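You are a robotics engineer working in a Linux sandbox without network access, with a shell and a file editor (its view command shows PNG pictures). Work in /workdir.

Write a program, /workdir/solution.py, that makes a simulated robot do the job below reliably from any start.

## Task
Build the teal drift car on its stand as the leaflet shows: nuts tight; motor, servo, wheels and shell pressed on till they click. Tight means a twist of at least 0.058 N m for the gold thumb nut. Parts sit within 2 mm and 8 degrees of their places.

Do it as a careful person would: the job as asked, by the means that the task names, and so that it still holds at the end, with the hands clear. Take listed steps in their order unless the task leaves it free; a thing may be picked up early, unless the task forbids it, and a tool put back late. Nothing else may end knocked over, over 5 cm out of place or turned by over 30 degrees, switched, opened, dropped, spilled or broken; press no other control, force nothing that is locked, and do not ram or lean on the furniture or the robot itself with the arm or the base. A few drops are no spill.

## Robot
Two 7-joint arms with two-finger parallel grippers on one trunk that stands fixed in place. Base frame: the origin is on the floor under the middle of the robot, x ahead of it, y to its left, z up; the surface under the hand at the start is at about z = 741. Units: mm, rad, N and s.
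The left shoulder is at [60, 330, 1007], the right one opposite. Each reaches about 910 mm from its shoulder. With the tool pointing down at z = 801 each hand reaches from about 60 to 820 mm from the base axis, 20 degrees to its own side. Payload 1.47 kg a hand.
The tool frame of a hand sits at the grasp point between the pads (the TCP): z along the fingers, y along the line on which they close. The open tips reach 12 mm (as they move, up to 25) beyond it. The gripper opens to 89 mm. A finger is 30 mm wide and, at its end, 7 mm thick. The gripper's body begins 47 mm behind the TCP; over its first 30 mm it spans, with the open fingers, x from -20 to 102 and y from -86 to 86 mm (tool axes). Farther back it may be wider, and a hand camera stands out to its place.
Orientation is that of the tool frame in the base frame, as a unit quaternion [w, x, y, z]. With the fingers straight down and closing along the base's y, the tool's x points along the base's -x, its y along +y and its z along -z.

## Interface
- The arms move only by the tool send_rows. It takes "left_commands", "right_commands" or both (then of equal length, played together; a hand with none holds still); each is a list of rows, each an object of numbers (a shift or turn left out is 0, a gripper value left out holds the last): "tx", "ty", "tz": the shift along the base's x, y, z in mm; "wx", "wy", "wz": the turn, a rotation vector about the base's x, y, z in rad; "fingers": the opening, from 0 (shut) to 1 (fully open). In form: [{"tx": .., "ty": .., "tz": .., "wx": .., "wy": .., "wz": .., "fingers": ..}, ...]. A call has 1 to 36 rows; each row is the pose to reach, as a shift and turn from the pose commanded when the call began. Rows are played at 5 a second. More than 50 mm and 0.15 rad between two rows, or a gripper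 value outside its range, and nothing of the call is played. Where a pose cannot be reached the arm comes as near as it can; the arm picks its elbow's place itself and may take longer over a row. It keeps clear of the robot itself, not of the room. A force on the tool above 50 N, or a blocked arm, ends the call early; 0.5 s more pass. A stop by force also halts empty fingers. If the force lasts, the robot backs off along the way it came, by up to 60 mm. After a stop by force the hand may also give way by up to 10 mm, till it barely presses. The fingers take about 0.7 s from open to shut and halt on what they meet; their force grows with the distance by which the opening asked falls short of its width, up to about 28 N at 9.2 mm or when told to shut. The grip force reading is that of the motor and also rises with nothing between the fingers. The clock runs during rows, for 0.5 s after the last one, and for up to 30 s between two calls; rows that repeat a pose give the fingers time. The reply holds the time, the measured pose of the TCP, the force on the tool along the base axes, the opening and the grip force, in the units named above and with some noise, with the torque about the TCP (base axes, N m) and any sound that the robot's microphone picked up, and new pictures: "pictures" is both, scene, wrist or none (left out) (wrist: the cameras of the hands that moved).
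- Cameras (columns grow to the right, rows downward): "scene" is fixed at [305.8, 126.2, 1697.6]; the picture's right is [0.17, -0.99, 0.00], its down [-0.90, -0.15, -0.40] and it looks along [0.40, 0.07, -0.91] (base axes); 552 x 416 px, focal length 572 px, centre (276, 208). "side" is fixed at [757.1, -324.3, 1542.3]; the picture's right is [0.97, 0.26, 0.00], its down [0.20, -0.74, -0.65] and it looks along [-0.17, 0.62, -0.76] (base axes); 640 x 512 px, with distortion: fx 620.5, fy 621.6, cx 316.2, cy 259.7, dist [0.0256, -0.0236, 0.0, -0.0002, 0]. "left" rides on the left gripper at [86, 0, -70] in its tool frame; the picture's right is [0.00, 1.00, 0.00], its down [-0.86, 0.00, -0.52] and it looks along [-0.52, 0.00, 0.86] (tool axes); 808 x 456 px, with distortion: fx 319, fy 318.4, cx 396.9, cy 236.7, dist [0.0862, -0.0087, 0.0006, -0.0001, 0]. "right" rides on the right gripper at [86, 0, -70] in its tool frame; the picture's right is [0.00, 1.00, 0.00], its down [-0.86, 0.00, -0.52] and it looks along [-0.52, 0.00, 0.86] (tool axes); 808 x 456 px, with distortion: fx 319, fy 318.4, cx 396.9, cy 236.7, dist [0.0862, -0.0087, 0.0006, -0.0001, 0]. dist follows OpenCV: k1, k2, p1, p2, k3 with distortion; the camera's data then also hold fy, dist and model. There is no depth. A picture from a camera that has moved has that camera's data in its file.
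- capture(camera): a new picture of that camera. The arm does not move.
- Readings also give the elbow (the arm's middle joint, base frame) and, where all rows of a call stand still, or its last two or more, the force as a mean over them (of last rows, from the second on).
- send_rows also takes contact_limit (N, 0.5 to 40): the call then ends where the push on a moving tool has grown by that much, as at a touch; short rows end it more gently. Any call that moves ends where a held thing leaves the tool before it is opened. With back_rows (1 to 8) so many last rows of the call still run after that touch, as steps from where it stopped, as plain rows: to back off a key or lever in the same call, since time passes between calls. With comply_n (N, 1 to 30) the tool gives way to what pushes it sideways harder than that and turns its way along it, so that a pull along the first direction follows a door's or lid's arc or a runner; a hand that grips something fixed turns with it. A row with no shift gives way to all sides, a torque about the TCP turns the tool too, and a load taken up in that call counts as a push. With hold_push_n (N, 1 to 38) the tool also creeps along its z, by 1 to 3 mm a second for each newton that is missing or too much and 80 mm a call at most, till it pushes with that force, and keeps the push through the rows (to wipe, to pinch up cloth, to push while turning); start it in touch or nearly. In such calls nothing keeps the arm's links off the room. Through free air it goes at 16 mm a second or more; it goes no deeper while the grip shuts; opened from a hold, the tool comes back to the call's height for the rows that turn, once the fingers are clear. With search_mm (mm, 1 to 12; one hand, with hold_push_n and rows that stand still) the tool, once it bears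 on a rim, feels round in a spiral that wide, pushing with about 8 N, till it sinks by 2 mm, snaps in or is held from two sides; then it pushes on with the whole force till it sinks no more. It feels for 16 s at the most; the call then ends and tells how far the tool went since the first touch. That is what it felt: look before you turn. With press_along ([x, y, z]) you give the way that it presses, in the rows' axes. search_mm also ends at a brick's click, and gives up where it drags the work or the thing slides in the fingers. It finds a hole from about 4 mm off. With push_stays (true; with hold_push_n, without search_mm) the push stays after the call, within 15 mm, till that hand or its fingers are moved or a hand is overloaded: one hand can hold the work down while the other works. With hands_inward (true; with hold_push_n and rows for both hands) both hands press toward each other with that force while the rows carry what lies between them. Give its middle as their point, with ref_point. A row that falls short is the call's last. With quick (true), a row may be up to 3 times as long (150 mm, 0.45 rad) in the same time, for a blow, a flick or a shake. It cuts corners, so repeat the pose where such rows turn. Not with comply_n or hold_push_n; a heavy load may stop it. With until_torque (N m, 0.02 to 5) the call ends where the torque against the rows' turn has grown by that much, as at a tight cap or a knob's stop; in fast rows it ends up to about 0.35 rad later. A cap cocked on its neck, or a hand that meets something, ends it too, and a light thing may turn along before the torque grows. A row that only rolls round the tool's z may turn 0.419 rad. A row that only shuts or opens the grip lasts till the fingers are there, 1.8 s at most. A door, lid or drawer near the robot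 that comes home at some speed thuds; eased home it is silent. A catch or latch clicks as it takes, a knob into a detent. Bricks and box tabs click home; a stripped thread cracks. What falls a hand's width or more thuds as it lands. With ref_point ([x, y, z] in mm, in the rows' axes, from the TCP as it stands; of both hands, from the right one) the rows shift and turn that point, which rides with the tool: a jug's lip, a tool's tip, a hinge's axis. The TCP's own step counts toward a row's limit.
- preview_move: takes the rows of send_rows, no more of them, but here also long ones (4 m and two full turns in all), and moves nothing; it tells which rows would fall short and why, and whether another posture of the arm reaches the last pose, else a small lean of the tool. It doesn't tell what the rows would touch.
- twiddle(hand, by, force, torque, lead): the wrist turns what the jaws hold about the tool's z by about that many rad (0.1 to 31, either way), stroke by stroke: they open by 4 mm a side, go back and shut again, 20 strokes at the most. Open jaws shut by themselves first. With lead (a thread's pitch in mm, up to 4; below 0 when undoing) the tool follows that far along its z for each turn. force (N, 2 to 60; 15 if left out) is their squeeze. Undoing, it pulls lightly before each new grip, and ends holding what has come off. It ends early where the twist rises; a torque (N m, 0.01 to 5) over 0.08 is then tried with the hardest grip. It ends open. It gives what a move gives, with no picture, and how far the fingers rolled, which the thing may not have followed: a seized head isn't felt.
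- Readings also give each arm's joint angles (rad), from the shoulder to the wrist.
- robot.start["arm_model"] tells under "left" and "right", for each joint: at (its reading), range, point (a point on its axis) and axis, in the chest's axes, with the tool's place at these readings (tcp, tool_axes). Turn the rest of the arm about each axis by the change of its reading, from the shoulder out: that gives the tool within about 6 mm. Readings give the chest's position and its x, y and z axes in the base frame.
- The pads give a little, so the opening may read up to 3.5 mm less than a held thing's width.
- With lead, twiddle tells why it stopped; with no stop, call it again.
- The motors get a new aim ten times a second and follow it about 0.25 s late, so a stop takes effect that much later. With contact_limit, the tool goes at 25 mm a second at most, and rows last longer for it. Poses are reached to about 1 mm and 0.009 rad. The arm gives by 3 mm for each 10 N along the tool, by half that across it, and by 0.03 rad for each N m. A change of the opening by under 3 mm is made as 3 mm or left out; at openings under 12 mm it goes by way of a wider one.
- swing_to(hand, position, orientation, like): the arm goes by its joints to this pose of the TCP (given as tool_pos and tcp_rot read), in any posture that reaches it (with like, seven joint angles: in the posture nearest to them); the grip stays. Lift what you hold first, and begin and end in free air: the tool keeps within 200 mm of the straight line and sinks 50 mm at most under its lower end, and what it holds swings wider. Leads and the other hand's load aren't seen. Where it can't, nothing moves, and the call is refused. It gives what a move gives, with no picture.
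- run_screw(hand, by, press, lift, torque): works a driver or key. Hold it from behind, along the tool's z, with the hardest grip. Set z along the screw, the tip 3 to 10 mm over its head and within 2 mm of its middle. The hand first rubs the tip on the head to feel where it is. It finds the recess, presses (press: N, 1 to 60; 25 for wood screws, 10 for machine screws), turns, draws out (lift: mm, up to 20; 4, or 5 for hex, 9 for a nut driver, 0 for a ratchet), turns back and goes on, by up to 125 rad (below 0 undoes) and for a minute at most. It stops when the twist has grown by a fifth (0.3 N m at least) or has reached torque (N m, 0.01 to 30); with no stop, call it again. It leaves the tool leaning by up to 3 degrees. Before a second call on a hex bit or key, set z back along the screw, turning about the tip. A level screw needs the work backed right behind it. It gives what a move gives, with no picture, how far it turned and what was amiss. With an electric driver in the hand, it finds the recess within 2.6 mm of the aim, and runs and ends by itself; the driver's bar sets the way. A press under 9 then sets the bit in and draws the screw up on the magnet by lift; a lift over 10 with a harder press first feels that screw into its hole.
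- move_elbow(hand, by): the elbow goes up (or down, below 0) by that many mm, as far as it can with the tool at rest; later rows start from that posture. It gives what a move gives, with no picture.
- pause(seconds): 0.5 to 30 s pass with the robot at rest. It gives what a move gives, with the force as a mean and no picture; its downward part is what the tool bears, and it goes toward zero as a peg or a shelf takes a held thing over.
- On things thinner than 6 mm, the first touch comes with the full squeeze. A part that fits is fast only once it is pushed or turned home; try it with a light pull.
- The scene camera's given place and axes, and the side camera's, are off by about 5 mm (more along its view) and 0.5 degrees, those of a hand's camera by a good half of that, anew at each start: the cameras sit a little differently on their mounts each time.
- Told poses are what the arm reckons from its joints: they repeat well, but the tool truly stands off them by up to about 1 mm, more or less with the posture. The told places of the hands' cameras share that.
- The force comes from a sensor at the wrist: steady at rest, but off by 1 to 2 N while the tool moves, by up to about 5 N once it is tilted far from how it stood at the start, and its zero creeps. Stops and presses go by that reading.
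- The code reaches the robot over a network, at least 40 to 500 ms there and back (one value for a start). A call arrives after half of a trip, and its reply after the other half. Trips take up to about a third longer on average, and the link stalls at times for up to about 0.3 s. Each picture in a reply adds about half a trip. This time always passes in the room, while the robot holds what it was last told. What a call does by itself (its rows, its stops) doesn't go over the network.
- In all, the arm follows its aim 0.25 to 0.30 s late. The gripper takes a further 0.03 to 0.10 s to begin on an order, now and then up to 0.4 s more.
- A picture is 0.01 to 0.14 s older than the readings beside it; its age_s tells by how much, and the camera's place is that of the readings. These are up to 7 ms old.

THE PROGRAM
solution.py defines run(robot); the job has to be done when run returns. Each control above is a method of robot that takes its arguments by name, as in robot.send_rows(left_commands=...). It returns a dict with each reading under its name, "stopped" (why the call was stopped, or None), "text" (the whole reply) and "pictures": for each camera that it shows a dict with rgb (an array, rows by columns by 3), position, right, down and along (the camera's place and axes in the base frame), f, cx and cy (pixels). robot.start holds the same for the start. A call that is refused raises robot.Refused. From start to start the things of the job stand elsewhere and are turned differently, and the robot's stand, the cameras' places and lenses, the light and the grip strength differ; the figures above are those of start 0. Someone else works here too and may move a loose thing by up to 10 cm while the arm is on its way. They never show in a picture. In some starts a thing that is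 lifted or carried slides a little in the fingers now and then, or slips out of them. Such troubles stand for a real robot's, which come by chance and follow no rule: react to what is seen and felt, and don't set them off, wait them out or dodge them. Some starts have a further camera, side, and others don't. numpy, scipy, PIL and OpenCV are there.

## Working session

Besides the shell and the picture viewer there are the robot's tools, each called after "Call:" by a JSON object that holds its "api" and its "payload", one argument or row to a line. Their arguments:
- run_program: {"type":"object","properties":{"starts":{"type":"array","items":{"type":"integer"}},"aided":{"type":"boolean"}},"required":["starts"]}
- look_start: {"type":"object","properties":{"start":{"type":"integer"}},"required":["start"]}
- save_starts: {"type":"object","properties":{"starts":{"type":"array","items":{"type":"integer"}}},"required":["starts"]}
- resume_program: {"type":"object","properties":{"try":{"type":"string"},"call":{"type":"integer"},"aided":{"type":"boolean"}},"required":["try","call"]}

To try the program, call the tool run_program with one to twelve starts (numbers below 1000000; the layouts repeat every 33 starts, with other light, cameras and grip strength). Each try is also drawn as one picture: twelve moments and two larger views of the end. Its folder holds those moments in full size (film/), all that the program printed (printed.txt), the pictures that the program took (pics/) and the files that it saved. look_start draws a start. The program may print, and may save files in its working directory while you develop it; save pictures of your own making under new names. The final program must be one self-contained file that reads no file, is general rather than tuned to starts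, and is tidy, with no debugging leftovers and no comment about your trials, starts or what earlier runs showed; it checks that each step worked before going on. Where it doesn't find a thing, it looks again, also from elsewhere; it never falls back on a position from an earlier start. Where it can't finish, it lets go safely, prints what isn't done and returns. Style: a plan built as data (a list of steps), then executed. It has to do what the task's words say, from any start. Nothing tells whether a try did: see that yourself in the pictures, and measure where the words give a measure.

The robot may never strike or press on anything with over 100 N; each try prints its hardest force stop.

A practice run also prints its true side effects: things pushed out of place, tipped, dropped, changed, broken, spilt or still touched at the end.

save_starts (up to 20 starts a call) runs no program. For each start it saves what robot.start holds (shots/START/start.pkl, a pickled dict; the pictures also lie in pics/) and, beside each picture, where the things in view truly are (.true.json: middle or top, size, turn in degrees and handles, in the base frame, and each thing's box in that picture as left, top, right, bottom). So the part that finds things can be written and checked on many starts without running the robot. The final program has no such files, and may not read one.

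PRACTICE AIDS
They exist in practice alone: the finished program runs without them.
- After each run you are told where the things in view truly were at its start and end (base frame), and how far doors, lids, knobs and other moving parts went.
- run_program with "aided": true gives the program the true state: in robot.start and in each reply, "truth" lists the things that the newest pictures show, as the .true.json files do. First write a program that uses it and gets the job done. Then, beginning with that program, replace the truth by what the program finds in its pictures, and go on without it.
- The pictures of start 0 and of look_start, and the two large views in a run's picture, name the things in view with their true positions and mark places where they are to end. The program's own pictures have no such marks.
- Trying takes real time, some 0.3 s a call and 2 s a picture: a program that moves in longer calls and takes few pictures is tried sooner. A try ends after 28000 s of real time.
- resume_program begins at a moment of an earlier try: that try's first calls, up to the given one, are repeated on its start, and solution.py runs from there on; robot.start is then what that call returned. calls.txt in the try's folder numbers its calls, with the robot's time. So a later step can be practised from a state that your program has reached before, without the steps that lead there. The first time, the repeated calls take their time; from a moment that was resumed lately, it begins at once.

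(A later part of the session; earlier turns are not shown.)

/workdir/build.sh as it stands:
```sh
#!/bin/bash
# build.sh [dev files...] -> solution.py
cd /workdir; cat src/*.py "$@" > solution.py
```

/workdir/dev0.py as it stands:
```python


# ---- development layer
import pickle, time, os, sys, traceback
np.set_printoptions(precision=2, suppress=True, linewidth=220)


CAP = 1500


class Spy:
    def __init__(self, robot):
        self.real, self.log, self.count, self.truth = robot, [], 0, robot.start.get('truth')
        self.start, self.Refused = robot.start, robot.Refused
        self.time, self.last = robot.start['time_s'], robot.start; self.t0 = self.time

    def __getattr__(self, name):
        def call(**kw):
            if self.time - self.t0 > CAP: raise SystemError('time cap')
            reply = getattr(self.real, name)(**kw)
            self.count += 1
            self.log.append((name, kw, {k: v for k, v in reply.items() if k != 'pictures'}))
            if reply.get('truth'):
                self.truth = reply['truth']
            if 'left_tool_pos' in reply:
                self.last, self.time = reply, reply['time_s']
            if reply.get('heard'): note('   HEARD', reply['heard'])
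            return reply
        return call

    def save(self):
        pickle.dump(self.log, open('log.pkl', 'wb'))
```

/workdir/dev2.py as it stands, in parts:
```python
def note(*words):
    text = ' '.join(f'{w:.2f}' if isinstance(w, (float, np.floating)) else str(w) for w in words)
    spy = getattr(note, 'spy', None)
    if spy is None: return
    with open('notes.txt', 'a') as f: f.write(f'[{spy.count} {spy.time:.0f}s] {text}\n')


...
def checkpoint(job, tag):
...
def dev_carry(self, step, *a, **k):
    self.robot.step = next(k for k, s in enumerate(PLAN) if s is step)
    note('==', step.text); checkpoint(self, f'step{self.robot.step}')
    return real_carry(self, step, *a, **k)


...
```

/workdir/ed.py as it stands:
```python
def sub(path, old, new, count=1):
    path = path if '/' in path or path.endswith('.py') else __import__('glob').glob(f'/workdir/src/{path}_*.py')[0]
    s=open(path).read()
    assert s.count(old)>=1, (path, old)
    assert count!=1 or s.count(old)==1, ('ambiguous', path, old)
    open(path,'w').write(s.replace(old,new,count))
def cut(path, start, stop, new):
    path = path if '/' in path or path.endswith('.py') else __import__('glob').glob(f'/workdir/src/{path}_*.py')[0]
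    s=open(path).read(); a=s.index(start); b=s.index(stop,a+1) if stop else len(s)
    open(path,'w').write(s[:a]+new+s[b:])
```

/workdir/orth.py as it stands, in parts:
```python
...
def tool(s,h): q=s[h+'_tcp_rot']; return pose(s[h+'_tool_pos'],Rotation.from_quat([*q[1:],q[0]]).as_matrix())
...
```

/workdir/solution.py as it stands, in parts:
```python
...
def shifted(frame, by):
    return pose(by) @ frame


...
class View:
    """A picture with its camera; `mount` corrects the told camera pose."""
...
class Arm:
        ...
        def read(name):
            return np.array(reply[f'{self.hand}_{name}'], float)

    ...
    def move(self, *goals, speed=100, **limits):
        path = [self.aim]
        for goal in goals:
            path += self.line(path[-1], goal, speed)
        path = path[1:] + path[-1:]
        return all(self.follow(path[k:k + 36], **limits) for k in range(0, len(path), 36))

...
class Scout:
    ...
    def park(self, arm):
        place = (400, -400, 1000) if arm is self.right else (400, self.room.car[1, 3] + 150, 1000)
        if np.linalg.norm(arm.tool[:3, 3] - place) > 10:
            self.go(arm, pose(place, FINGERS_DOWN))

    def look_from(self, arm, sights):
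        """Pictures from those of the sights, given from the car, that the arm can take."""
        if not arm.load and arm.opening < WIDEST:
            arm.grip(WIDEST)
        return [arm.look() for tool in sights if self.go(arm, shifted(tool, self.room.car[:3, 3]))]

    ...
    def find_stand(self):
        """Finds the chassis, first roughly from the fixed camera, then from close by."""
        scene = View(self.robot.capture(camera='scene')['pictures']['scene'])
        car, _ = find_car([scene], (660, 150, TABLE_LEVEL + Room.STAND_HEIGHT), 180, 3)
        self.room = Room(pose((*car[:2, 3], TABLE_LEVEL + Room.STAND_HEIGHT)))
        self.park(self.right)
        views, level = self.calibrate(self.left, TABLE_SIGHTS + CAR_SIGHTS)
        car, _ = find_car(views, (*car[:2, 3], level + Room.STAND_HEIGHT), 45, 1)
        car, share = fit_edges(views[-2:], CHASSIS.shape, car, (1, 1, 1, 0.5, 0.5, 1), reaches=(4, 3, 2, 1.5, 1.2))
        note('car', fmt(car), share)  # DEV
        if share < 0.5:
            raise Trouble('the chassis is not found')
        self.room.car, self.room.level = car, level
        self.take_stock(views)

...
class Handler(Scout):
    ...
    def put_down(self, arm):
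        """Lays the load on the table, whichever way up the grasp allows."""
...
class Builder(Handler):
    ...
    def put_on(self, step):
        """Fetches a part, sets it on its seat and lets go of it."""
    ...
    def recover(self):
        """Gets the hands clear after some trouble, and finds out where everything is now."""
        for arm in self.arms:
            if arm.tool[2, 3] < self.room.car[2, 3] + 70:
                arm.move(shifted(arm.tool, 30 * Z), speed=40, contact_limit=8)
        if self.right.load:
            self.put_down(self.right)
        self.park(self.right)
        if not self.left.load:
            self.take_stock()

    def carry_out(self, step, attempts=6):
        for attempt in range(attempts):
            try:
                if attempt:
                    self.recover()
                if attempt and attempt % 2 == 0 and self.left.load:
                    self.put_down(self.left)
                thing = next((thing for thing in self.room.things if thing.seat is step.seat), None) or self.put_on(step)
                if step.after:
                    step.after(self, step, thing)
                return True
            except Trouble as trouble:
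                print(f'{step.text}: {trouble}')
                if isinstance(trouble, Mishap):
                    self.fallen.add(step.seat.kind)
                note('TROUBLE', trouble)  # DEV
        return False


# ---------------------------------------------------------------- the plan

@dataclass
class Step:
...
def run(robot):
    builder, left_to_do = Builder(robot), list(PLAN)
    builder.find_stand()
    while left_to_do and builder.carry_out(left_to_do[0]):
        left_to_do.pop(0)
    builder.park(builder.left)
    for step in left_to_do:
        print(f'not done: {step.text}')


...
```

```bash
cd /workdir && python - <<'E'
exec(open('ed.py').read())
cut('h','    def carry_out(self, step, attempts=6):','''

# ---------------------------------------------------------------- the plan''','''    def carry_out(self, step, attempts=8):
        for attempt in range(attempts):
            try:
                if not self.room or not self.room.things:
                    self.find_stand()
                elif attempt:
                    self.recover()
                if attempt and attempt % 2 == 0 and self.left.load:
                    self.put_down(self.left)
                thing = next((thing for thing in self.room.things if thing.seat is step.seat), None) or self.put_on(step)
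                if step.after:
                    step.after(self, step, thing)
                return True
            except Trouble as trouble:
                print(f'{step.text}: {trouble}')
                if isinstance(trouble, Mishap):
                    self.fallen.add(step.seat.kind)
                note('TROUBLE', trouble)  # DEV
        return False

    def withdraw(self, attempts=3):
        """Lays down what is still held and takes the hands clear."""
        for arm, _ in itertools.product(self.arms, range(attempts)):
            try:
                self.rise(arm)
                if arm.load:
                    self.put_down(arm)
                self.park(arm)
            except Trouble as trouble:
                print(f'withdrawing: {trouble}')
''')
sub('h','''        for arm in self.arms:
            if arm.tool[2, 3] < self.room.car[2, 3] + 70:
                arm.move(shifted(arm.tool, 30 * Z), speed=40, contact_limit=8)
        if self.right.load:''','''        for arm in self.arms:
            self.rise(arm)
        if self.right.load:''')
sub('h','''    def look_from(self, arm, sights):''','''    def rise(self, arm):
        if arm.tool[2, 3] < self.room.car[2, 3] + 70:
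            arm.move(shifted(arm.tool, 30 * Z), speed=40, contact_limit=8)

    def look_from(self, arm, sights):''')
sub('h','''        scene = View(self.robot.capture''','''        if self.room:
            self.park(self.left)
        scene = View(self.robot.capture''')
sub('h','''    builder.find_stand()
    while''','''    while''')
sub('h','''    builder.park(builder.left)
''','''    builder.withdraw()
''')
sub('dev2.py',"""    note('==', step.text); checkpoint(self, f'step{self.robot.step}')""","""    note('==', step.text)
    if self.room: checkpoint(self, f'step{self.robot.step}')""")
sub('dev0.py','CAP = 1500','CAP = 2400')
E
./build.sh dev0.py dev1.py dev2.py; python -c "import ast;ast.parse(open('solution.py').read())"
```

```text
(no output)
```

Call:
{"api": "run_program", "payload": {
  "starts": [0,3,4,6,7,10,11,24],
  "aided": true
}}

```text
start 0: the program ran to its end; ended at 1706 s after 802 calls; force stops 0; side effects: none; picture: runs/022_start0/film.png
truly, at the start (base frame, mm): green speed controller middle [696.0, 243.0, 747.0], turned 74.0 degrees; yellow battery middle [754.0, 169.0, 747.0], turned -38.0 degrees; pink foam bumper middle [814.0, 257.0, 747.0], turned 127.0 degrees; red top deck middle [730.0, 80.0, 754.0], turned -54.0 degrees; orange kit motor middle [662.0, 352.0, 750.0], turned -43.0 degrees; blue steering servo middle [581.0, 421.0, 749.0], turned 67.0 degrees; gold thumb nut middle [692.0, 302.0, 748.0], turned 158.0 degrees; gold thumb nut middle [501.0, -35.0, 748.0], turned 90.0 degrees; white-spoked kit wheel middle [534.0, 281.0, 758.0], turned 11.0 degrees; white-spoked kit wheel middle [577.0, 289.0, 758.0], turned 11.0 degrees; white-spoked kit wheel middle [632.0, -10.0, 758.0], turned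 -179.0 degrees; white-spoked kit wheel middle [676.0, -10.0, 758.0], turned -179.0 degrees; teal body shell middle [566.0, 89.0, 764.0], turned -121.0 degrees; wheel rack middle [653.0, -10.0, 746.0], turned -89.0 degrees; wheel rack middle [555.0, 285.0, 746.0], turned -79.0 degrees; kit chassis middle [656.0, 175.0, 810.0], turned -90.0 degrees
truly, at the end (base frame, mm): green speed controller middle [667.0, 176.0, 806.0], turned -86.0 degrees; yellow battery middle [648.0, 175.0, 806.0], turned 94.0 degrees; pink foam bumper middle [587.0, 170.0, 807.0], turned 94.0 degrees; red top deck middle [659.0, 175.0, 814.0], turned -86.0 degrees; orange kit motor middle [717.0, 178.0, 808.0], turned -86.0 degrees; blue steering servo middle [622.0, 173.0, 809.0], turned -85.0 degrees; gold thumb nut middle [682.0, 176.0, 821.0], turned 95.0 degrees; gold thumb nut middle [635.0, 173.0, 821.0], turned 21.0 degrees; white-spoked kit wheel middle [606.0, 198.0, 811.0], turned -63.0 degrees; white-spoked kit wheel middle [685.0, 306.0, 754.0], turned 0.0 degrees; white-spoked kit wheel middle [632.0, -10.0, 758.0], turned -179.0 degrees; white-spoked kit wheel middle [676.0, -10.0, 758.0], turned -179.0 degrees; teal body shell middle [566.0, 89.0, 764.0], turned -121.0 degrees; green start lamp middle [540.0, -290.0, 755.0], turned -81.0 degrees; wheel rack middle [556.0, 285.0, 746.0], turned -79.0 degrees; red start lamp middle [608.0, -260.0, 755.0], turned -84.0 degrees
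press the front right wheel on: the wheel does not sit right
press the front right wheel on: the wheel does not find its seat
press the front right wheel on: the wheel does not find its seat
press the front right wheel on: the wheel does not find its seat
press the front right wheel on: the wheel does not find its seat
press the front right wheel on: the wheel does not find its seat
press the front right wheel on: the wheel does not find its seat
press the front right wheel on: the wheel does not find its seat
not done: press the front right wheel on
not done: press the rear right wheel on
not done: press the front left wheel on
not done: press the rear left wheel on
not done: press the shell on

start 3: the program ran to its end; ended at 1165 s after 521 calls; force stops 0; side effects: none; picture: runs/022_start3/film.png
truly, at the start (base frame, mm): green speed controller middle [790.0, 350.0, 747.0], turned 44.0 degrees; yellow battery middle [730.0, 230.0, 747.0], turned 30.0 degrees; pink foam bumper middle [684.0, 363.0, 747.0], turned 2.0 degrees; red top deck middle [763.0, 13.0, 754.0], turned -80.0 degrees; orange kit motor middle [777.0, 306.0, 750.0], turned 10.0 degrees; blue steering servo middle [709.0, 299.0, 749.0], turned -173.0 degrees; gold thumb nut middle [761.0, 159.0, 748.0], turned 22.0 degrees; gold thumb nut middle [793.0, 112.0, 748.0], turned -16.0 degrees; white-spoked kit wheel middle [536.0, 274.0, 758.0], turned 14.0 degrees; white-spoked kit wheel middle [579.0, 285.0, 758.0], turned 14.0 degrees; white-spoked kit wheel middle [587.0, 73.0, 758.0], turned 147.0 degrees; white-spoked kit wheel middle [623.0, 49.0, 758.0], turned 147.0 degrees; teal body shell middle [601.0, -60.0, 764.0], turned 70.0 degrees; wheel rack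 middle [557.0, 279.0, 746.0], turned -76.0 degrees; kit chassis middle [655.0, 125.0, 810.0], turned -90.0 degrees; wheel rack middle [604.0, 61.0, 746.0], turned -123.0 degrees
truly, at the end (base frame, mm): green speed controller middle [668.0, 126.0, 804.0], turned 90.0 degrees; yellow battery middle [650.0, 125.0, 804.0], turned 91.0 degrees; pink foam bumper middle [588.0, 125.0, 804.0], turned 90.0 degrees; red top deck middle [659.0, 125.0, 812.0], turned -90.0 degrees; orange kit motor middle [718.0, 124.0, 807.0], turned -89.0 degrees; blue steering servo middle [623.0, 125.0, 806.0], turned -89.0 degrees; gold thumb nut middle [683.0, 125.0, 819.0], turned -140.0 degrees; gold thumb nut middle [636.0, 125.0, 819.0], turned -142.0 degrees; white-spoked kit wheel middle [609.0, 99.0, 806.0], turned 0.0 degrees; white-spoked kit wheel middle [700.0, 99.0, 806.0], turned 0.0 degrees; white-spoked kit wheel middle [700.0, 152.0, 806.0], turned 0.0 degrees; white-spoked kit wheel middle [609.0, 151.0, 806.0], turned -179.0 degrees; teal body shell middle [654.0, 125.0, 823.0], turned -90.0 degrees; green start lamp middle [540.0, -340.0, 755.0], turned -81.0 degrees; wheel rack middle [559.0, 280.0, 746.0], turned -76.0 degrees; red start lamp middle [608.0, -310.0, 755.0], turned -84.0 degrees

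start 4: the program ran to its end; ended at 1167 s after 547 calls; force stops 0; side effects: none; picture: runs/022_start4/film.png
truly, at the start (base frame, mm): green speed controller middle [519.0, 103.0, 747.0], turned 11.0 degrees; yellow battery middle [754.0, 68.0, 747.0], turned 42.0 degrees; pink foam bumper middle [566.0, 147.0, 747.0], turned -59.0 degrees; red top deck middle [759.0, -2.0, 754.0], turned -82.0 degrees; orange kit motor middle [627.0, 55.0, 750.0], turned 140.0 degrees; blue steering servo middle [649.0, 169.0, 749.0], turned -167.0 degrees; gold thumb nut middle [653.0, 280.0, 748.0], turned -140.0 degrees; gold thumb nut middle [559.0, 90.0, 748.0], turned 69.0 degrees; white-spoked kit wheel middle [547.0, 233.0, 758.0], turned -5.0 degrees; white-spoked kit wheel middle [591.0, 229.0, 758.0], turned -5.0 degrees; white-spoked kit wheel middle [537.0, -39.0, 758.0], turned -161.0 degrees; white-spoked kit wheel middle [579.0, -24.0, 758.0], turned -161.0 degrees; teal body shell middle [707.0, -74.0, 764.0], turned 84.0 degrees; wheel rack middle [568.0, 231.0, 746.0], turned -95.0 degrees; kit chassis middle [655.0, 125.0, 810.0], turned -90.0 degrees; wheel rack middle [557.0, -32.0, 746.0], turned -71.0 degrees
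truly, at the end (base frame, mm): green speed controller middle [668.0, 125.0, 804.0], turned -89.0 degrees; yellow battery middle [650.0, 125.0, 804.0], turned 91.0 degrees; pink foam bumper middle [588.0, 125.0, 804.0], turned 90.0 degrees; red top deck middle [659.0, 125.0, 812.0], turned -90.0 degrees; orange kit motor middle [718.0, 124.0, 807.0], turned -89.0 degrees; gold thumb nut middle [683.0, 125.0, 819.0], turned 3.0 degrees; gold thumb nut middle [637.0, 125.0, 819.0], turned 91.0 degrees; white-spoked kit wheel middle [610.0, 99.0, 806.0], turned -179.0 degrees; white-spoked kit wheel middle [701.0, 99.0, 806.0], turned -179.0 degrees; white-spoked kit wheel middle [609.0, 151.0, 806.0], turned 0.0 degrees; white-spoked kit wheel middle [700.0, 152.0, 806.0], turned 0.0 degrees; teal body shell middle [654.0, 125.0, 823.0], turned -89.0 degrees; green start lamp middle [540.0, -340.0, 755.0], turned -81.0 degrees; wheel rack middle [568.0, 231.0, 746.0], turned -95.0 degrees; yellow start lamp middle [593.0, -375.0, 755.0], turned -95.0 degrees; red start lamp middle [608.0, -310.0, 755.0], turned -84.0 degrees

start 6: the program ran to its end; ended at 1196 s after 612 calls; force stops 0; side effects: kit wheel b2 is still touched; picture: runs/022_start6/film.png
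truly, at the start (base frame, mm): green speed controller middle [513.0, 239.0, 747.0], turned 13.0 degrees; yellow battery middle [672.0, 47.0, 747.0], turned 92.0 degrees; pink foam bumper middle [587.0, 309.0, 747.0], turned 99.0 degrees; red top deck middle [717.0, -13.0, 754.0], turned -90.0 degrees; orange kit motor middle [604.0, -78.0, 750.0], turned -156.0 degrees; blue steering servo middle [705.0, 212.0, 749.0], turned -123.0 degrees; gold thumb nut middle [805.0, 231.0, 748.0], turned -51.0 degrees; gold thumb nut middle [511.0, 59.0, 748.0], turned -12.0 degrees; white-spoked kit wheel middle [603.0, 240.0, 758.0], turned -26.0 degrees; white-spoked kit wheel middle [642.0, 221.0, 758.0], turned -26.0 degrees; white-spoked kit wheel middle [548.0, 17.0, 758.0], turned 176.0 degrees; white-spoked kit wheel middle [592.0, 14.0, 758.0], turned 176.0 degrees; teal body shell middle [785.0, -140.0, 764.0], turned -14.0 degrees; wheel rack middle [570.0, 15.0, 746.0], turned -94.0 degrees; kit chassis middle [655.0, 125.0, 810.0], turned -90.0 degrees; wheel rack middle [622.0, 231.0, 746.0], turned -116.0 degrees
truly, at the end (base frame, mm): green speed controller middle [667.0, 127.0, 806.0], turned -86.0 degrees; yellow battery middle [649.0, 125.0, 806.0], turned -86.0 degrees; pink foam bumper middle [587.0, 120.0, 807.0], turned 94.0 degrees; red top deck middle [659.0, 125.0, 814.0], turned -86.0 degrees; orange kit motor middle [717.0, 128.0, 808.0], turned -85.0 degrees; blue steering servo middle [622.0, 123.0, 809.0], turned -86.0 degrees; gold thumb nut middle [682.0, 127.0, 821.0], turned 131.0 degrees; gold thumb nut middle [635.0, 123.0, 821.0], turned -128.0 degrees; white-spoked kit wheel middle [603.0, 240.0, 758.0], turned -26.0 degrees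; white-spoked kit wheel middle [642.0, 221.0, 758.0], turned -26.0 degrees; white-spoked kit wheel middle [606.0, 148.0, 811.0], turned 123.0 degrees; white-spoked kit wheel middle [610.0, 159.0, 871.0], turned -179.0 degrees; teal body shell middle [785.0, -140.0, 764.0], turned -14.0 degrees; kit chassis middle [654.0, 125.0, 812.0], turned -86.0 degrees; wheel rack middle [622.0, 231.0, 746.0], turned -116.0 degrees; wheel rack middle [571.0, 15.0, 746.0], turned -94.0 degrees
press the front right wheel on: the wheel does not sit right
press the front right wheel on: the wheel does not find its seat
press the front right wheel on: there is no place to lay the wheel
press the front right wheel on: the wheel does not find its seat
press the front right wheel on: there is no place to lay the wheel
press the front right wheel on: the wheel does not find its seat
press the front right wheel on: there is no place to lay the wheel
press the front right wheel on: the wheel does not find its seat
withdrawing: there is no place to lay the wheel
withdrawing: there is no place to lay the wheel
withdrawing: there is no place to lay the wheel
not done: press the front right wheel on
not done: press the rear right wheel on
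not done: press the front left wheel on
not done: press the rear left wheel on
not done: press the shell on

start 7: the program ran to its end; ended at 1319 s after 661 calls; force stops 0; side effects: none; picture: runs/022_start7/film.png
truly, at the start (base frame, mm): green speed controller middle [707.0, 221.0, 747.0], turned 103.0 degrees; yellow battery middle [545.0, 136.0, 747.0], turned 45.0 degrees; pink foam bumper middle [570.0, 402.0, 747.0], turned 81.0 degrees; red top deck middle [744.0, 43.0, 754.0], turned -111.0 degrees; orange kit motor middle [634.0, 239.0, 750.0], turned -113.0 degrees; blue steering servo middle [668.0, 372.0, 749.0], turned 93.0 degrees; gold thumb nut middle [711.0, 365.0, 748.0], turned -169.0 degrees; gold thumb nut middle [461.0, 46.0, 746.0], turned 47.0 degrees; white-spoked kit wheel middle [627.0, 317.0, 758.0], turned -23.0 degrees; white-spoked kit wheel middle [668.0, 300.0, 758.0], turned -23.0 degrees; white-spoked kit wheel middle [624.0, 21.0, 758.0], turned -171.0 degrees; white-spoked kit wheel middle [667.0, 28.0, 758.0], turned -171.0 degrees; teal body shell middle [544.0, -121.0, 764.0], turned 131.0 degrees; wheel rack middle [647.0, 309.0, 746.0], turned -113.0 degrees; kit chassis middle [655.0, 125.0, 810.0], turned -90.0 degrees
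truly, at the end (base frame, mm): green speed controller middle [665.0, 107.0, 808.0], turned 64.0 degrees; yellow battery middle [648.0, 115.0, 808.0], turned -115.0 degrees; pink foam bumper middle [592.0, 141.0, 806.0], turned -116.0 degrees; red top deck middle [656.0, 111.0, 815.0], turned -116.0 degrees; orange kit motor middle [708.0, 84.0, 812.0], turned -115.0 degrees; blue steering servo middle [624.0, 126.0, 809.0], turned -116.0 degrees; gold thumb nut middle [678.0, 101.0, 823.0], turned -1.0 degrees; gold thumb nut middle [635.0, 121.0, 822.0], turned 3.0 degrees; white-spoked kit wheel middle [521.0, 60.0, 755.0], turned -2.0 degrees; white-spoked kit wheel middle [600.0, 108.0, 810.0], turned -16.0 degrees; white-spoked kit wheel middle [622.0, 156.0, 808.0], turned 170.0 degrees; white-spoked kit wheel middle [705.0, 117.0, 810.0], turned -44.0 degrees; teal body shell middle [544.0, -121.0, 764.0], turned 131.0 degrees; green start lamp middle [540.0, -340.0, 755.0], turned -81.0 degrees; red start lamp middle [608.0, -310.0, 755.0], turned -84.0 degrees; wheel rack middle [648.0, 308.0, 746.0], turned -113.0 degrees
press the front left wheel on: the wheel does not sit right
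press the front left wheel on: the wheel is not where it was
press the front left wheel on: the wheel does not click
press the front left wheel on: the wheel does not click
press the front left wheel on: the wheel does not click
press the front left wheel on: the wheel does not click
press the front left wheel on: the wheel does not click
press the front left wheel on: the wheel does not click
not done: press the front left wheel on
not done: press the rear left wheel on
not done: press the shell on

start 10: the program ran to its end; ended at 1312 s after 591 calls; force stops 0; side effects: none; picture: runs/022_start10/film.png
truly, at the start (base frame, mm): green speed controller middle [742.0, 143.0, 747.0], turned 83.0 degrees; yellow battery middle [631.0, 383.0, 747.0], turned 174.0 degrees; pink foam bumper middle [726.0, 45.0, 747.0], turned 87.0 degrees; red top deck middle [761.0, -9.0, 754.0], turned -98.0 degrees; orange kit motor middle [432.0, 151.0, 748.0], turned 176.0 degrees; blue steering servo middle [558.0, 120.0, 749.0], turned 171.0 degrees; gold thumb nut middle [755.0, 105.0, 748.0], turned -89.0 degrees; gold thumb nut middle [622.0, -30.0, 748.0], turned 162.0 degrees; white-spoked kit wheel middle [548.0, 277.0, 758.0], turned -14.0 degrees; white-spoked kit wheel middle [591.0, 266.0, 758.0], turned -14.0 degrees; white-spoked kit wheel middle [626.0, 21.0, 758.0], turned -168.0 degrees; white-spoked kit wheel middle [669.0, 30.0, 758.0], turned -168.0 degrees; teal body shell middle [584.0, -143.0, 764.0], turned 95.0 degrees; wheel rack middle [569.0, 271.0, 746.0], turned -104.0 degrees; kit chassis middle [655.0, 125.0, 810.0], turned -90.0 degrees; green start lamp middle [540.0, -340.0, 755.0], turned -81.0 degrees
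truly, at the end (base frame, mm): green speed controller middle [668.0, 125.0, 804.0], turned 90.0 degrees; yellow battery middle [650.0, 125.0, 804.0], turned -90.0 degrees; pink foam bumper middle [588.0, 125.0, 804.0], turned 90.0 degrees; red top deck middle [660.0, 125.0, 812.0], turned -90.0 degrees; orange kit motor middle [718.0, 123.0, 807.0], turned -90.0 degrees; blue steering servo middle [623.0, 125.0, 806.0], turned -90.0 degrees; gold thumb nut middle [683.0, 125.0, 819.0], turned 104.0 degrees; gold thumb nut middle [636.0, 125.0, 819.0], turned 99.0 degrees; white-spoked kit wheel middle [700.0, 99.0, 806.0], turned -180.0 degrees; white-spoked kit wheel middle [609.0, 99.0, 806.0], turned -180.0 degrees; white-spoked kit wheel middle [700.0, 151.0, 806.0], turned -3.0 degrees; white-spoked kit wheel middle [609.0, 151.0, 806.0], turned -180.0 degrees; teal body shell middle [654.0, 125.0, 823.0], turned -90.0 degrees; green start lamp middle [540.0, -340.0, 755.0], turned -81.0 degrees; wheel rack middle [569.0, 271.0, 746.0], turned -104.0 degrees; red start lamp middle [608.0, -310.0, 755.0], turned -84.0 degrees
set the speed controller in: the part slipped out of the fingers
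set the speed controller in: no clear way for the arm

start 11: the program ran to its end; ended at 1257 s after 562 calls; force stops 0; side effects: none; picture: runs/022_start11/film.png
truly, at the start (base frame, mm): green speed controller middle [758.0, 61.0, 747.0], turned -21.0 degrees; yellow battery middle [600.0, 371.0, 747.0], turned -100.0 degrees; pink foam bumper middle [479.0, 281.0, 746.0], turned 136.0 degrees; red top deck middle [783.0, 9.0, 754.0], turned -129.0 degrees; orange kit motor middle [780.0, -96.0, 750.0], turned -135.0 degrees; blue steering servo middle [611.0, 209.0, 749.0], turned 164.0 degrees; gold thumb nut middle [461.0, -6.0, 746.0], turned -99.0 degrees; gold thumb nut middle [721.0, -175.0, 748.0], turned 172.0 degrees; white-spoked kit wheel middle [578.0, 307.0, 758.0], turned -27.0 degrees; white-spoked kit wheel middle [617.0, 288.0, 758.0], turned -27.0 degrees; white-spoked kit wheel middle [586.0, 66.0, 758.0], turned 147.0 degrees; white-spoked kit wheel middle [623.0, 42.0, 758.0], turned 147.0 degrees; teal body shell middle [615.0, -95.0, 764.0], turned -3.0 degrees; kit chassis middle [655.0, 125.0, 810.0], turned -90.0 degrees; wheel rack middle [597.0, 298.0, 746.0], turned -117.0 degrees; green start lamp middle [540.0, -340.0, 755.0], turned -81.0 degrees
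truly, at the end (base frame, mm): green speed controller middle [668.0, 126.0, 804.0], turned -90.0 degrees; yellow battery middle [650.0, 126.0, 804.0], turned -89.0 degrees; pink foam bumper middle [588.0, 125.0, 804.0], turned -90.0 degrees; red top deck middle [659.0, 125.0, 812.0], turned -90.0 degrees; orange kit motor middle [718.0, 124.0, 807.0], turned -89.0 degrees; blue steering servo middle [623.0, 125.0, 806.0], turned -89.0 degrees; gold thumb nut middle [636.0, 125.0, 819.0], turned 137.0 degrees; gold thumb nut middle [683.0, 126.0, 819.0], turned -66.0 degrees; white-spoked kit wheel middle [701.0, 100.0, 806.0], turned -3.0 degrees; white-spoked kit wheel middle [610.0, 99.0, 806.0], turned 1.0 degrees; white-spoked kit wheel middle [700.0, 152.0, 806.0], turned 1.0 degrees; white-spoked kit wheel middle [609.0, 151.0, 806.0], turned 1.0 degrees; teal body shell middle [654.0, 125.0, 823.0], turned -90.0 degrees; green start lamp middle [540.0, -340.0, 755.0], turned -81.0 degrees; yellow start lamp middle [593.0, -375.0, 755.0], turned -95.0 degrees; wheel rack middle [596.0, 298.0, 746.0], turned -117.0 degrees

start 24: the program ran to its end; ended at 1063 s after 521 calls; force stops 0; side effects: none; picture: runs/022_start24/film.png
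truly, at the start (base frame, mm): green speed controller middle [684.0, 220.0, 747.0], turned 5.0 degrees; yellow battery middle [592.0, 155.0, 747.0], turned -94.0 degrees; pink foam bumper middle [805.0, 302.0, 747.0], turned 117.0 degrees; red top deck middle [770.0, 96.0, 754.0], turned -93.0 degrees; orange kit motor middle [538.0, 188.0, 750.0], turned -35.0 degrees; blue steering servo middle [571.0, 99.0, 749.0], turned -38.0 degrees; gold thumb nut middle [739.0, 254.0, 748.0], turned -179.0 degrees; gold thumb nut middle [636.0, 52.0, 748.0], turned -16.0 degrees; white-spoked kit wheel middle [572.0, 239.0, 758.0], turned 5.0 degrees; white-spoked kit wheel middle [616.0, 243.0, 758.0], turned 5.0 degrees; white-spoked kit wheel middle [630.0, -12.0, 758.0], turned -162.0 degrees; white-spoked kit wheel middle [671.0, 2.0, 758.0], turned -162.0 degrees; teal body shell middle [583.0, -132.0, 764.0], turned -30.0 degrees; green start lamp middle [540.0, -340.0, 755.0], turned -81.0 degrees; red start lamp middle [608.0, -310.0, 755.0], turned -84.0 degrees; wheel rack middle [650.0, -5.0, 746.0], turned -72.0 degrees
truly, at the end (base frame, mm): green speed controller middle [669.0, 125.0, 804.0], turned -91.0 degrees; yellow battery middle [650.0, 125.0, 804.0], turned -90.0 degrees; pink foam bumper middle [588.0, 126.0, 804.0], turned -90.0 degrees; red top deck middle [660.0, 125.0, 812.0], turned -90.0 degrees; orange kit motor middle [718.0, 123.0, 807.0], turned -90.0 degrees; blue steering servo middle [624.0, 125.0, 806.0], turned -90.0 degrees; gold thumb nut middle [683.0, 125.0, 819.0], turned 32.0 degrees; gold thumb nut middle [637.0, 125.0, 819.0], turned -57.0 degrees; white-spoked kit wheel middle [610.0, 99.0, 806.0], turned 0.0 degrees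; white-spoked kit wheel middle [701.0, 99.0, 806.0], turned 0.0 degrees; white-spoked kit wheel middle [610.0, 152.0, 806.0], turned 0.0 degrees; white-spoked kit wheel middle [701.0, 152.0, 806.0], turned 0.0 degrees; teal body shell middle [654.0, 125.0, 823.0], turned -90.0 degrees; green start lamp middle [540.0, -340.0, 755.0], turned -81.0 degrees; yellow start lamp middle [593.0, -375.0, 755.0], turned -95.0 degrees; wheel rack middle [595.0, 241.0, 746.0], turned -85.0 degrees
```

```bash
cd /workdir; for s in 0 6; do echo "--- $s"; sed -n '/== press the front right wheel/,/TROUBLE/p' runs/022_start$s/notes.txt | head -22| cut -c1-170; done; echo --- 7;  sed -n '/== press the front right wheel/,/TROUBLE/p' runs/022_start7/notes.txt | grep -vE "shows|hover|near|options"| head -60| cut -c1-170
```

```text
--- 0
[394 1000s] == press the front right wheel on
[394 1000s]  take wheel left at [533.43 280.95 758.71] cost 2.7 axis 0 off -10 depth 3.0 tilt 0 open +12
[398 1008s]   shows 0.69
[398 1008s]   hover [-0.11  0.02 -0.07  0.05 -0.11 -0.09]
[400 1011s]   near [-0.61 -0.   -0.3   0.   -0.01  0.  ] 0.96
[400 1011s]   shows 0.74
[401 1014s]   down [-0.31  0.15  0.14  0.02 -0.24 -0.35] [-0.3  0.  -0.1] None
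[407 1022s]   held [-0.06  0.03 -1.1 ] [ 0.   -0.02  0.04] 0.75 24.90
[407 1022s]   car [ 0.25 -0.06  0.12  0.07 -0.02  1.52] 0.73
[409 1025s]   held [-0.04  0.04 -1.1 ] [-0.    0.07  0.1 ] 0.74 24.90
[409 1025s]   car [ 0.27  0.03 -0.17  0.1   0.07  1.58] 0.69
[412 1031s]   felt [0.3  1.05 0.33] [0.1 4.  0.6] []
[413 1032s]   push 8 [0.3  0.85 0.53] [-0.5  7.4  0.2] []
[414 1034s]   push 12 [0.3  0.35 1.13] [-0.7 11.9  0.8] []
[415 1036s]   push 16 [0.1  0.25 1.23] [-0.9 15.2  0.8] []
[416 1037s]    HEARD snap
[416 1037s]   push 20 [-0.3  -0.95  1.53] [-0.4 17.8  0.2] ['snap']
[421 1045s]   car [-0.15  0.01  0.38 -0.   -0.1   2.06] 0.54
[421 1045s]   inspect [-0.7  -0.56  3.45] 1.52 4.10 1.00 0.74
[425 1056s]   car [-0.05 -0.08  0.3   0.01 -0.28  1.38] 0.47
[425 1056s]   inspect [-0.84 -1.07  4.09] 4.31 4.60 0.96 0.65
[425 1056s] TROUBLE the wheel does not sit right
--- 6
[385 867s] == press the front right wheel on
[385 867s]  take wheel left at [547.27  15.7  758.54] cost 2.9 axis 0 off 10 depth 3.0 tilt 0 open +12
[389 875s]   shows 0.40
[389 875s]   hover [ 0.14  0.08  0.08 -0.01 -0.05  0.07]
[391 877s]   near [-0.82  0.01  0.15  0.    0.07 -0.  ] 1.00
[391 877s]   shows 0.52
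[392 879s]   down [ 0.13 -0.3  -0.32  0.29  0.14  0.24] [-0.1  0.2  0.1] None
[399 890s]   held [-0.06 -0.15 -1.42] [ 0.01 -0.2   0.03] 0.70 24.80
[399 890s]   car [-0.14 -0.19  0.29  0.1   0.02  1.02] 0.78
[401 892s]   held [ 0.11 -0.11 -1.53] [0.   0.47 0.02] 0.70 24.80
[401 892s]   car [-0.11  0.01  0.33  0.03  0.06  0.9 ] 0.70
[404 897s]   felt [-0.04  0.87 -0.04] [0.4 4.1 0.2] []
[405 898s]   push 8 [0.06 0.67 0.06] [-0.7  7.5 -0.1] []
[406 899s]   push 12 [-0.14  0.57  0.16] [ 0.  11.5  0.1] []
[407 901s]   push 16 [-0.24  0.47  0.16] [ 0.3 14.7  0.5] []
[408 902s]    HEARD snap
[408 902s]   push 20 [-0.34 -1.73  0.86] [-0.5 18.4  0.1] ['snap']
[413 909s]   car [ 0.12  0.57  0.26  0.01 -0.02  0.34] 0.64
[413 909s]   inspect [ 0.36 -2.69 -1.71] 1.16 13.60 0.58 0.28
[417 915s]   car [-0.03  0.32 -0.06  0.05 -0.25  0.95] 0.52
[417 915s]   inspect [-0.69 -1.5   3.47] 3.84 2.40 0.66 0.53
[417 915s] TROUBLE the wheel does not sit right
--- 7
[358 839s] == press the front right wheel on
[358 839s]  take wheel left at [622.48  19.56 759.06] cost 2.9 axis 0 off 10 depth 3.0 tilt 0 open +12
[365 852s]   down [-0.28 -0.04  0.03 -0.34  0.06 -0.02] [-0.3  0.   0.2] None
[373 863s]   held [ 0.06  0.26 -0.66] [-0.   -0.02 -0.01] 0.64 24.80
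[373 863s]   car [0.45 0.04 0.11 0.05 0.11 0.95] 0.69
[375 865s]   held [ 0.17  0.25 -0.78] [0.   0.47 0.05] 0.67 24.80
[375 865s]   car [0.31 0.   0.18 0.05 0.18 0.93] 0.67
[378 871s]   felt [0.14 0.87 0.2 ] [-0.9  4.3  1.2] []
[379 872s]   push 8 [-0.26  0.57  0.5 ] [0.7 6.9 0.3] []
[380 873s]   push 12 [-0.16  0.27  0.6 ] [ 0.8 11.3 -0.5] []
[381 874s]    HEARD snap
[381 874s]   push 16 [ 0.04 -1.03  0.8 ] [ 0.3 14.4 -0.4] ['snap']
[386 881s]   car [0.16 0.11 0.12 0.02 0.13 1.03] 0.72
[386 881s]   inspect [ 0.02 -0.11  0.16] 0.18 0.60 0.94 0.30
[386 881s] == press the rear right wheel on
[386 881s]  take wheel left at [666.13  26.69 759.11] cost 0.9 axis 0 off 4 depth 3.0 tilt 0 open +12
[394 896s]   down [ 0.12  0.09  0.61 -0.29 -0.2  -0.09] [ 0.5 -0.4 -0.1] None
[402 908s]   held [-0.    0.26 -0.51] [ 0.   -0.07 -0.04] 0.66 24.80
[402 908s]   car [ 0.27 -0.17  0.23  0.    0.15  1.23] 0.69
[404 911s]   held [ 0.1   0.24 -0.64] [-0.    0.14 -0.04] 0.64 24.80
[404 911s]   car [ 0.19 -0.41 -0.    0.04  0.04  1.21] 0.58
[408 917s]   felt [1.05 0.28 1.35] [-0.1  5.5 -0.1] []
[409 918s]   push 8 [0.75 0.18 1.45] [ 0.1  7.5 -0.5] []
[410 919s]   push 12 [ 0.85 -0.12  1.85] [ 1.4 11.  -0.2] []
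[411 921s]    HEARD snap
[411 921s]   push 16 [ 1.15 -1.12  2.25] [ 0.5 14.4  0.6] ['snap']
[416 928s]   car [ 0.19  0.03  0.39  0.01  0.02 -0.98] 0.69
[416 928s]   inspect [ 0.25 -0.17  0.86] 0.68 2.60 0.85 0.22
[416 928s] == press the front left wheel on
[416 928s]  take wheel left at [666.5  299.31 758.72] cost 3.1 axis 0 off -10 depth 3.0 tilt 0 open +12
[423 942s]   down [ 0.18 -0.46  0.   -0.08 -0.22 -0.08] [-0.2 -0.3  0.5] None
[431 955s]   held [ 0.02  0.25 -0.53] [ 0.    0.06 -0.14] 0.75 24.80
[431 955s]   car [ 0.74 -0.19  0.1   0.03  0.01 -1.49] 0.65
[433 957s]   held [ 0.05  0.27 -0.59] [ 0.   -0.1  -0.18] 0.76 24.80
[433 957s]   car [ 0.45 -0.2   0.08  0.07 -0.07 -1.42] 0.65
[435 961s]   felt [-0.37 -0.93  0.2 ] [ 0.1 -2.8 -0.7] []
[436 962s]   push 8 [-0.27 -0.63  0.3 ] [ 0.1 -7.5 -0.1] []
[437 964s]   push 12 [-0.17 -0.53  0.3 ] [ -0.9 -10.5   1. ] []
[438 965s]   push 16 [ 0.03 -0.23  0.5 ] [ -1.4 -14.9   0.9] []
[439 966s]    HEARD snap
[439 966s]   push 20 [-0.37  1.47  0.9 ] [ -0.6 -17.8  -0.1] ['snap']
[444 973s]   car [ 0.15  0.02  0.31  0.01 -0.09 -0.15] 0.45
[444 973s]   inspect [-1.25  1.28  3.53] 1.99 4.20 0.99 0.64
[449 980s]   car [-0.05 -0.11 -0.21 -0.06 -0.02 -0.38] 0.47
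[449 980s]   inspect [-0.98  1.72  4.66] 5.06 4.60 0.84 0.59
[449 980s] TROUBLE the wheel does not sit right
```

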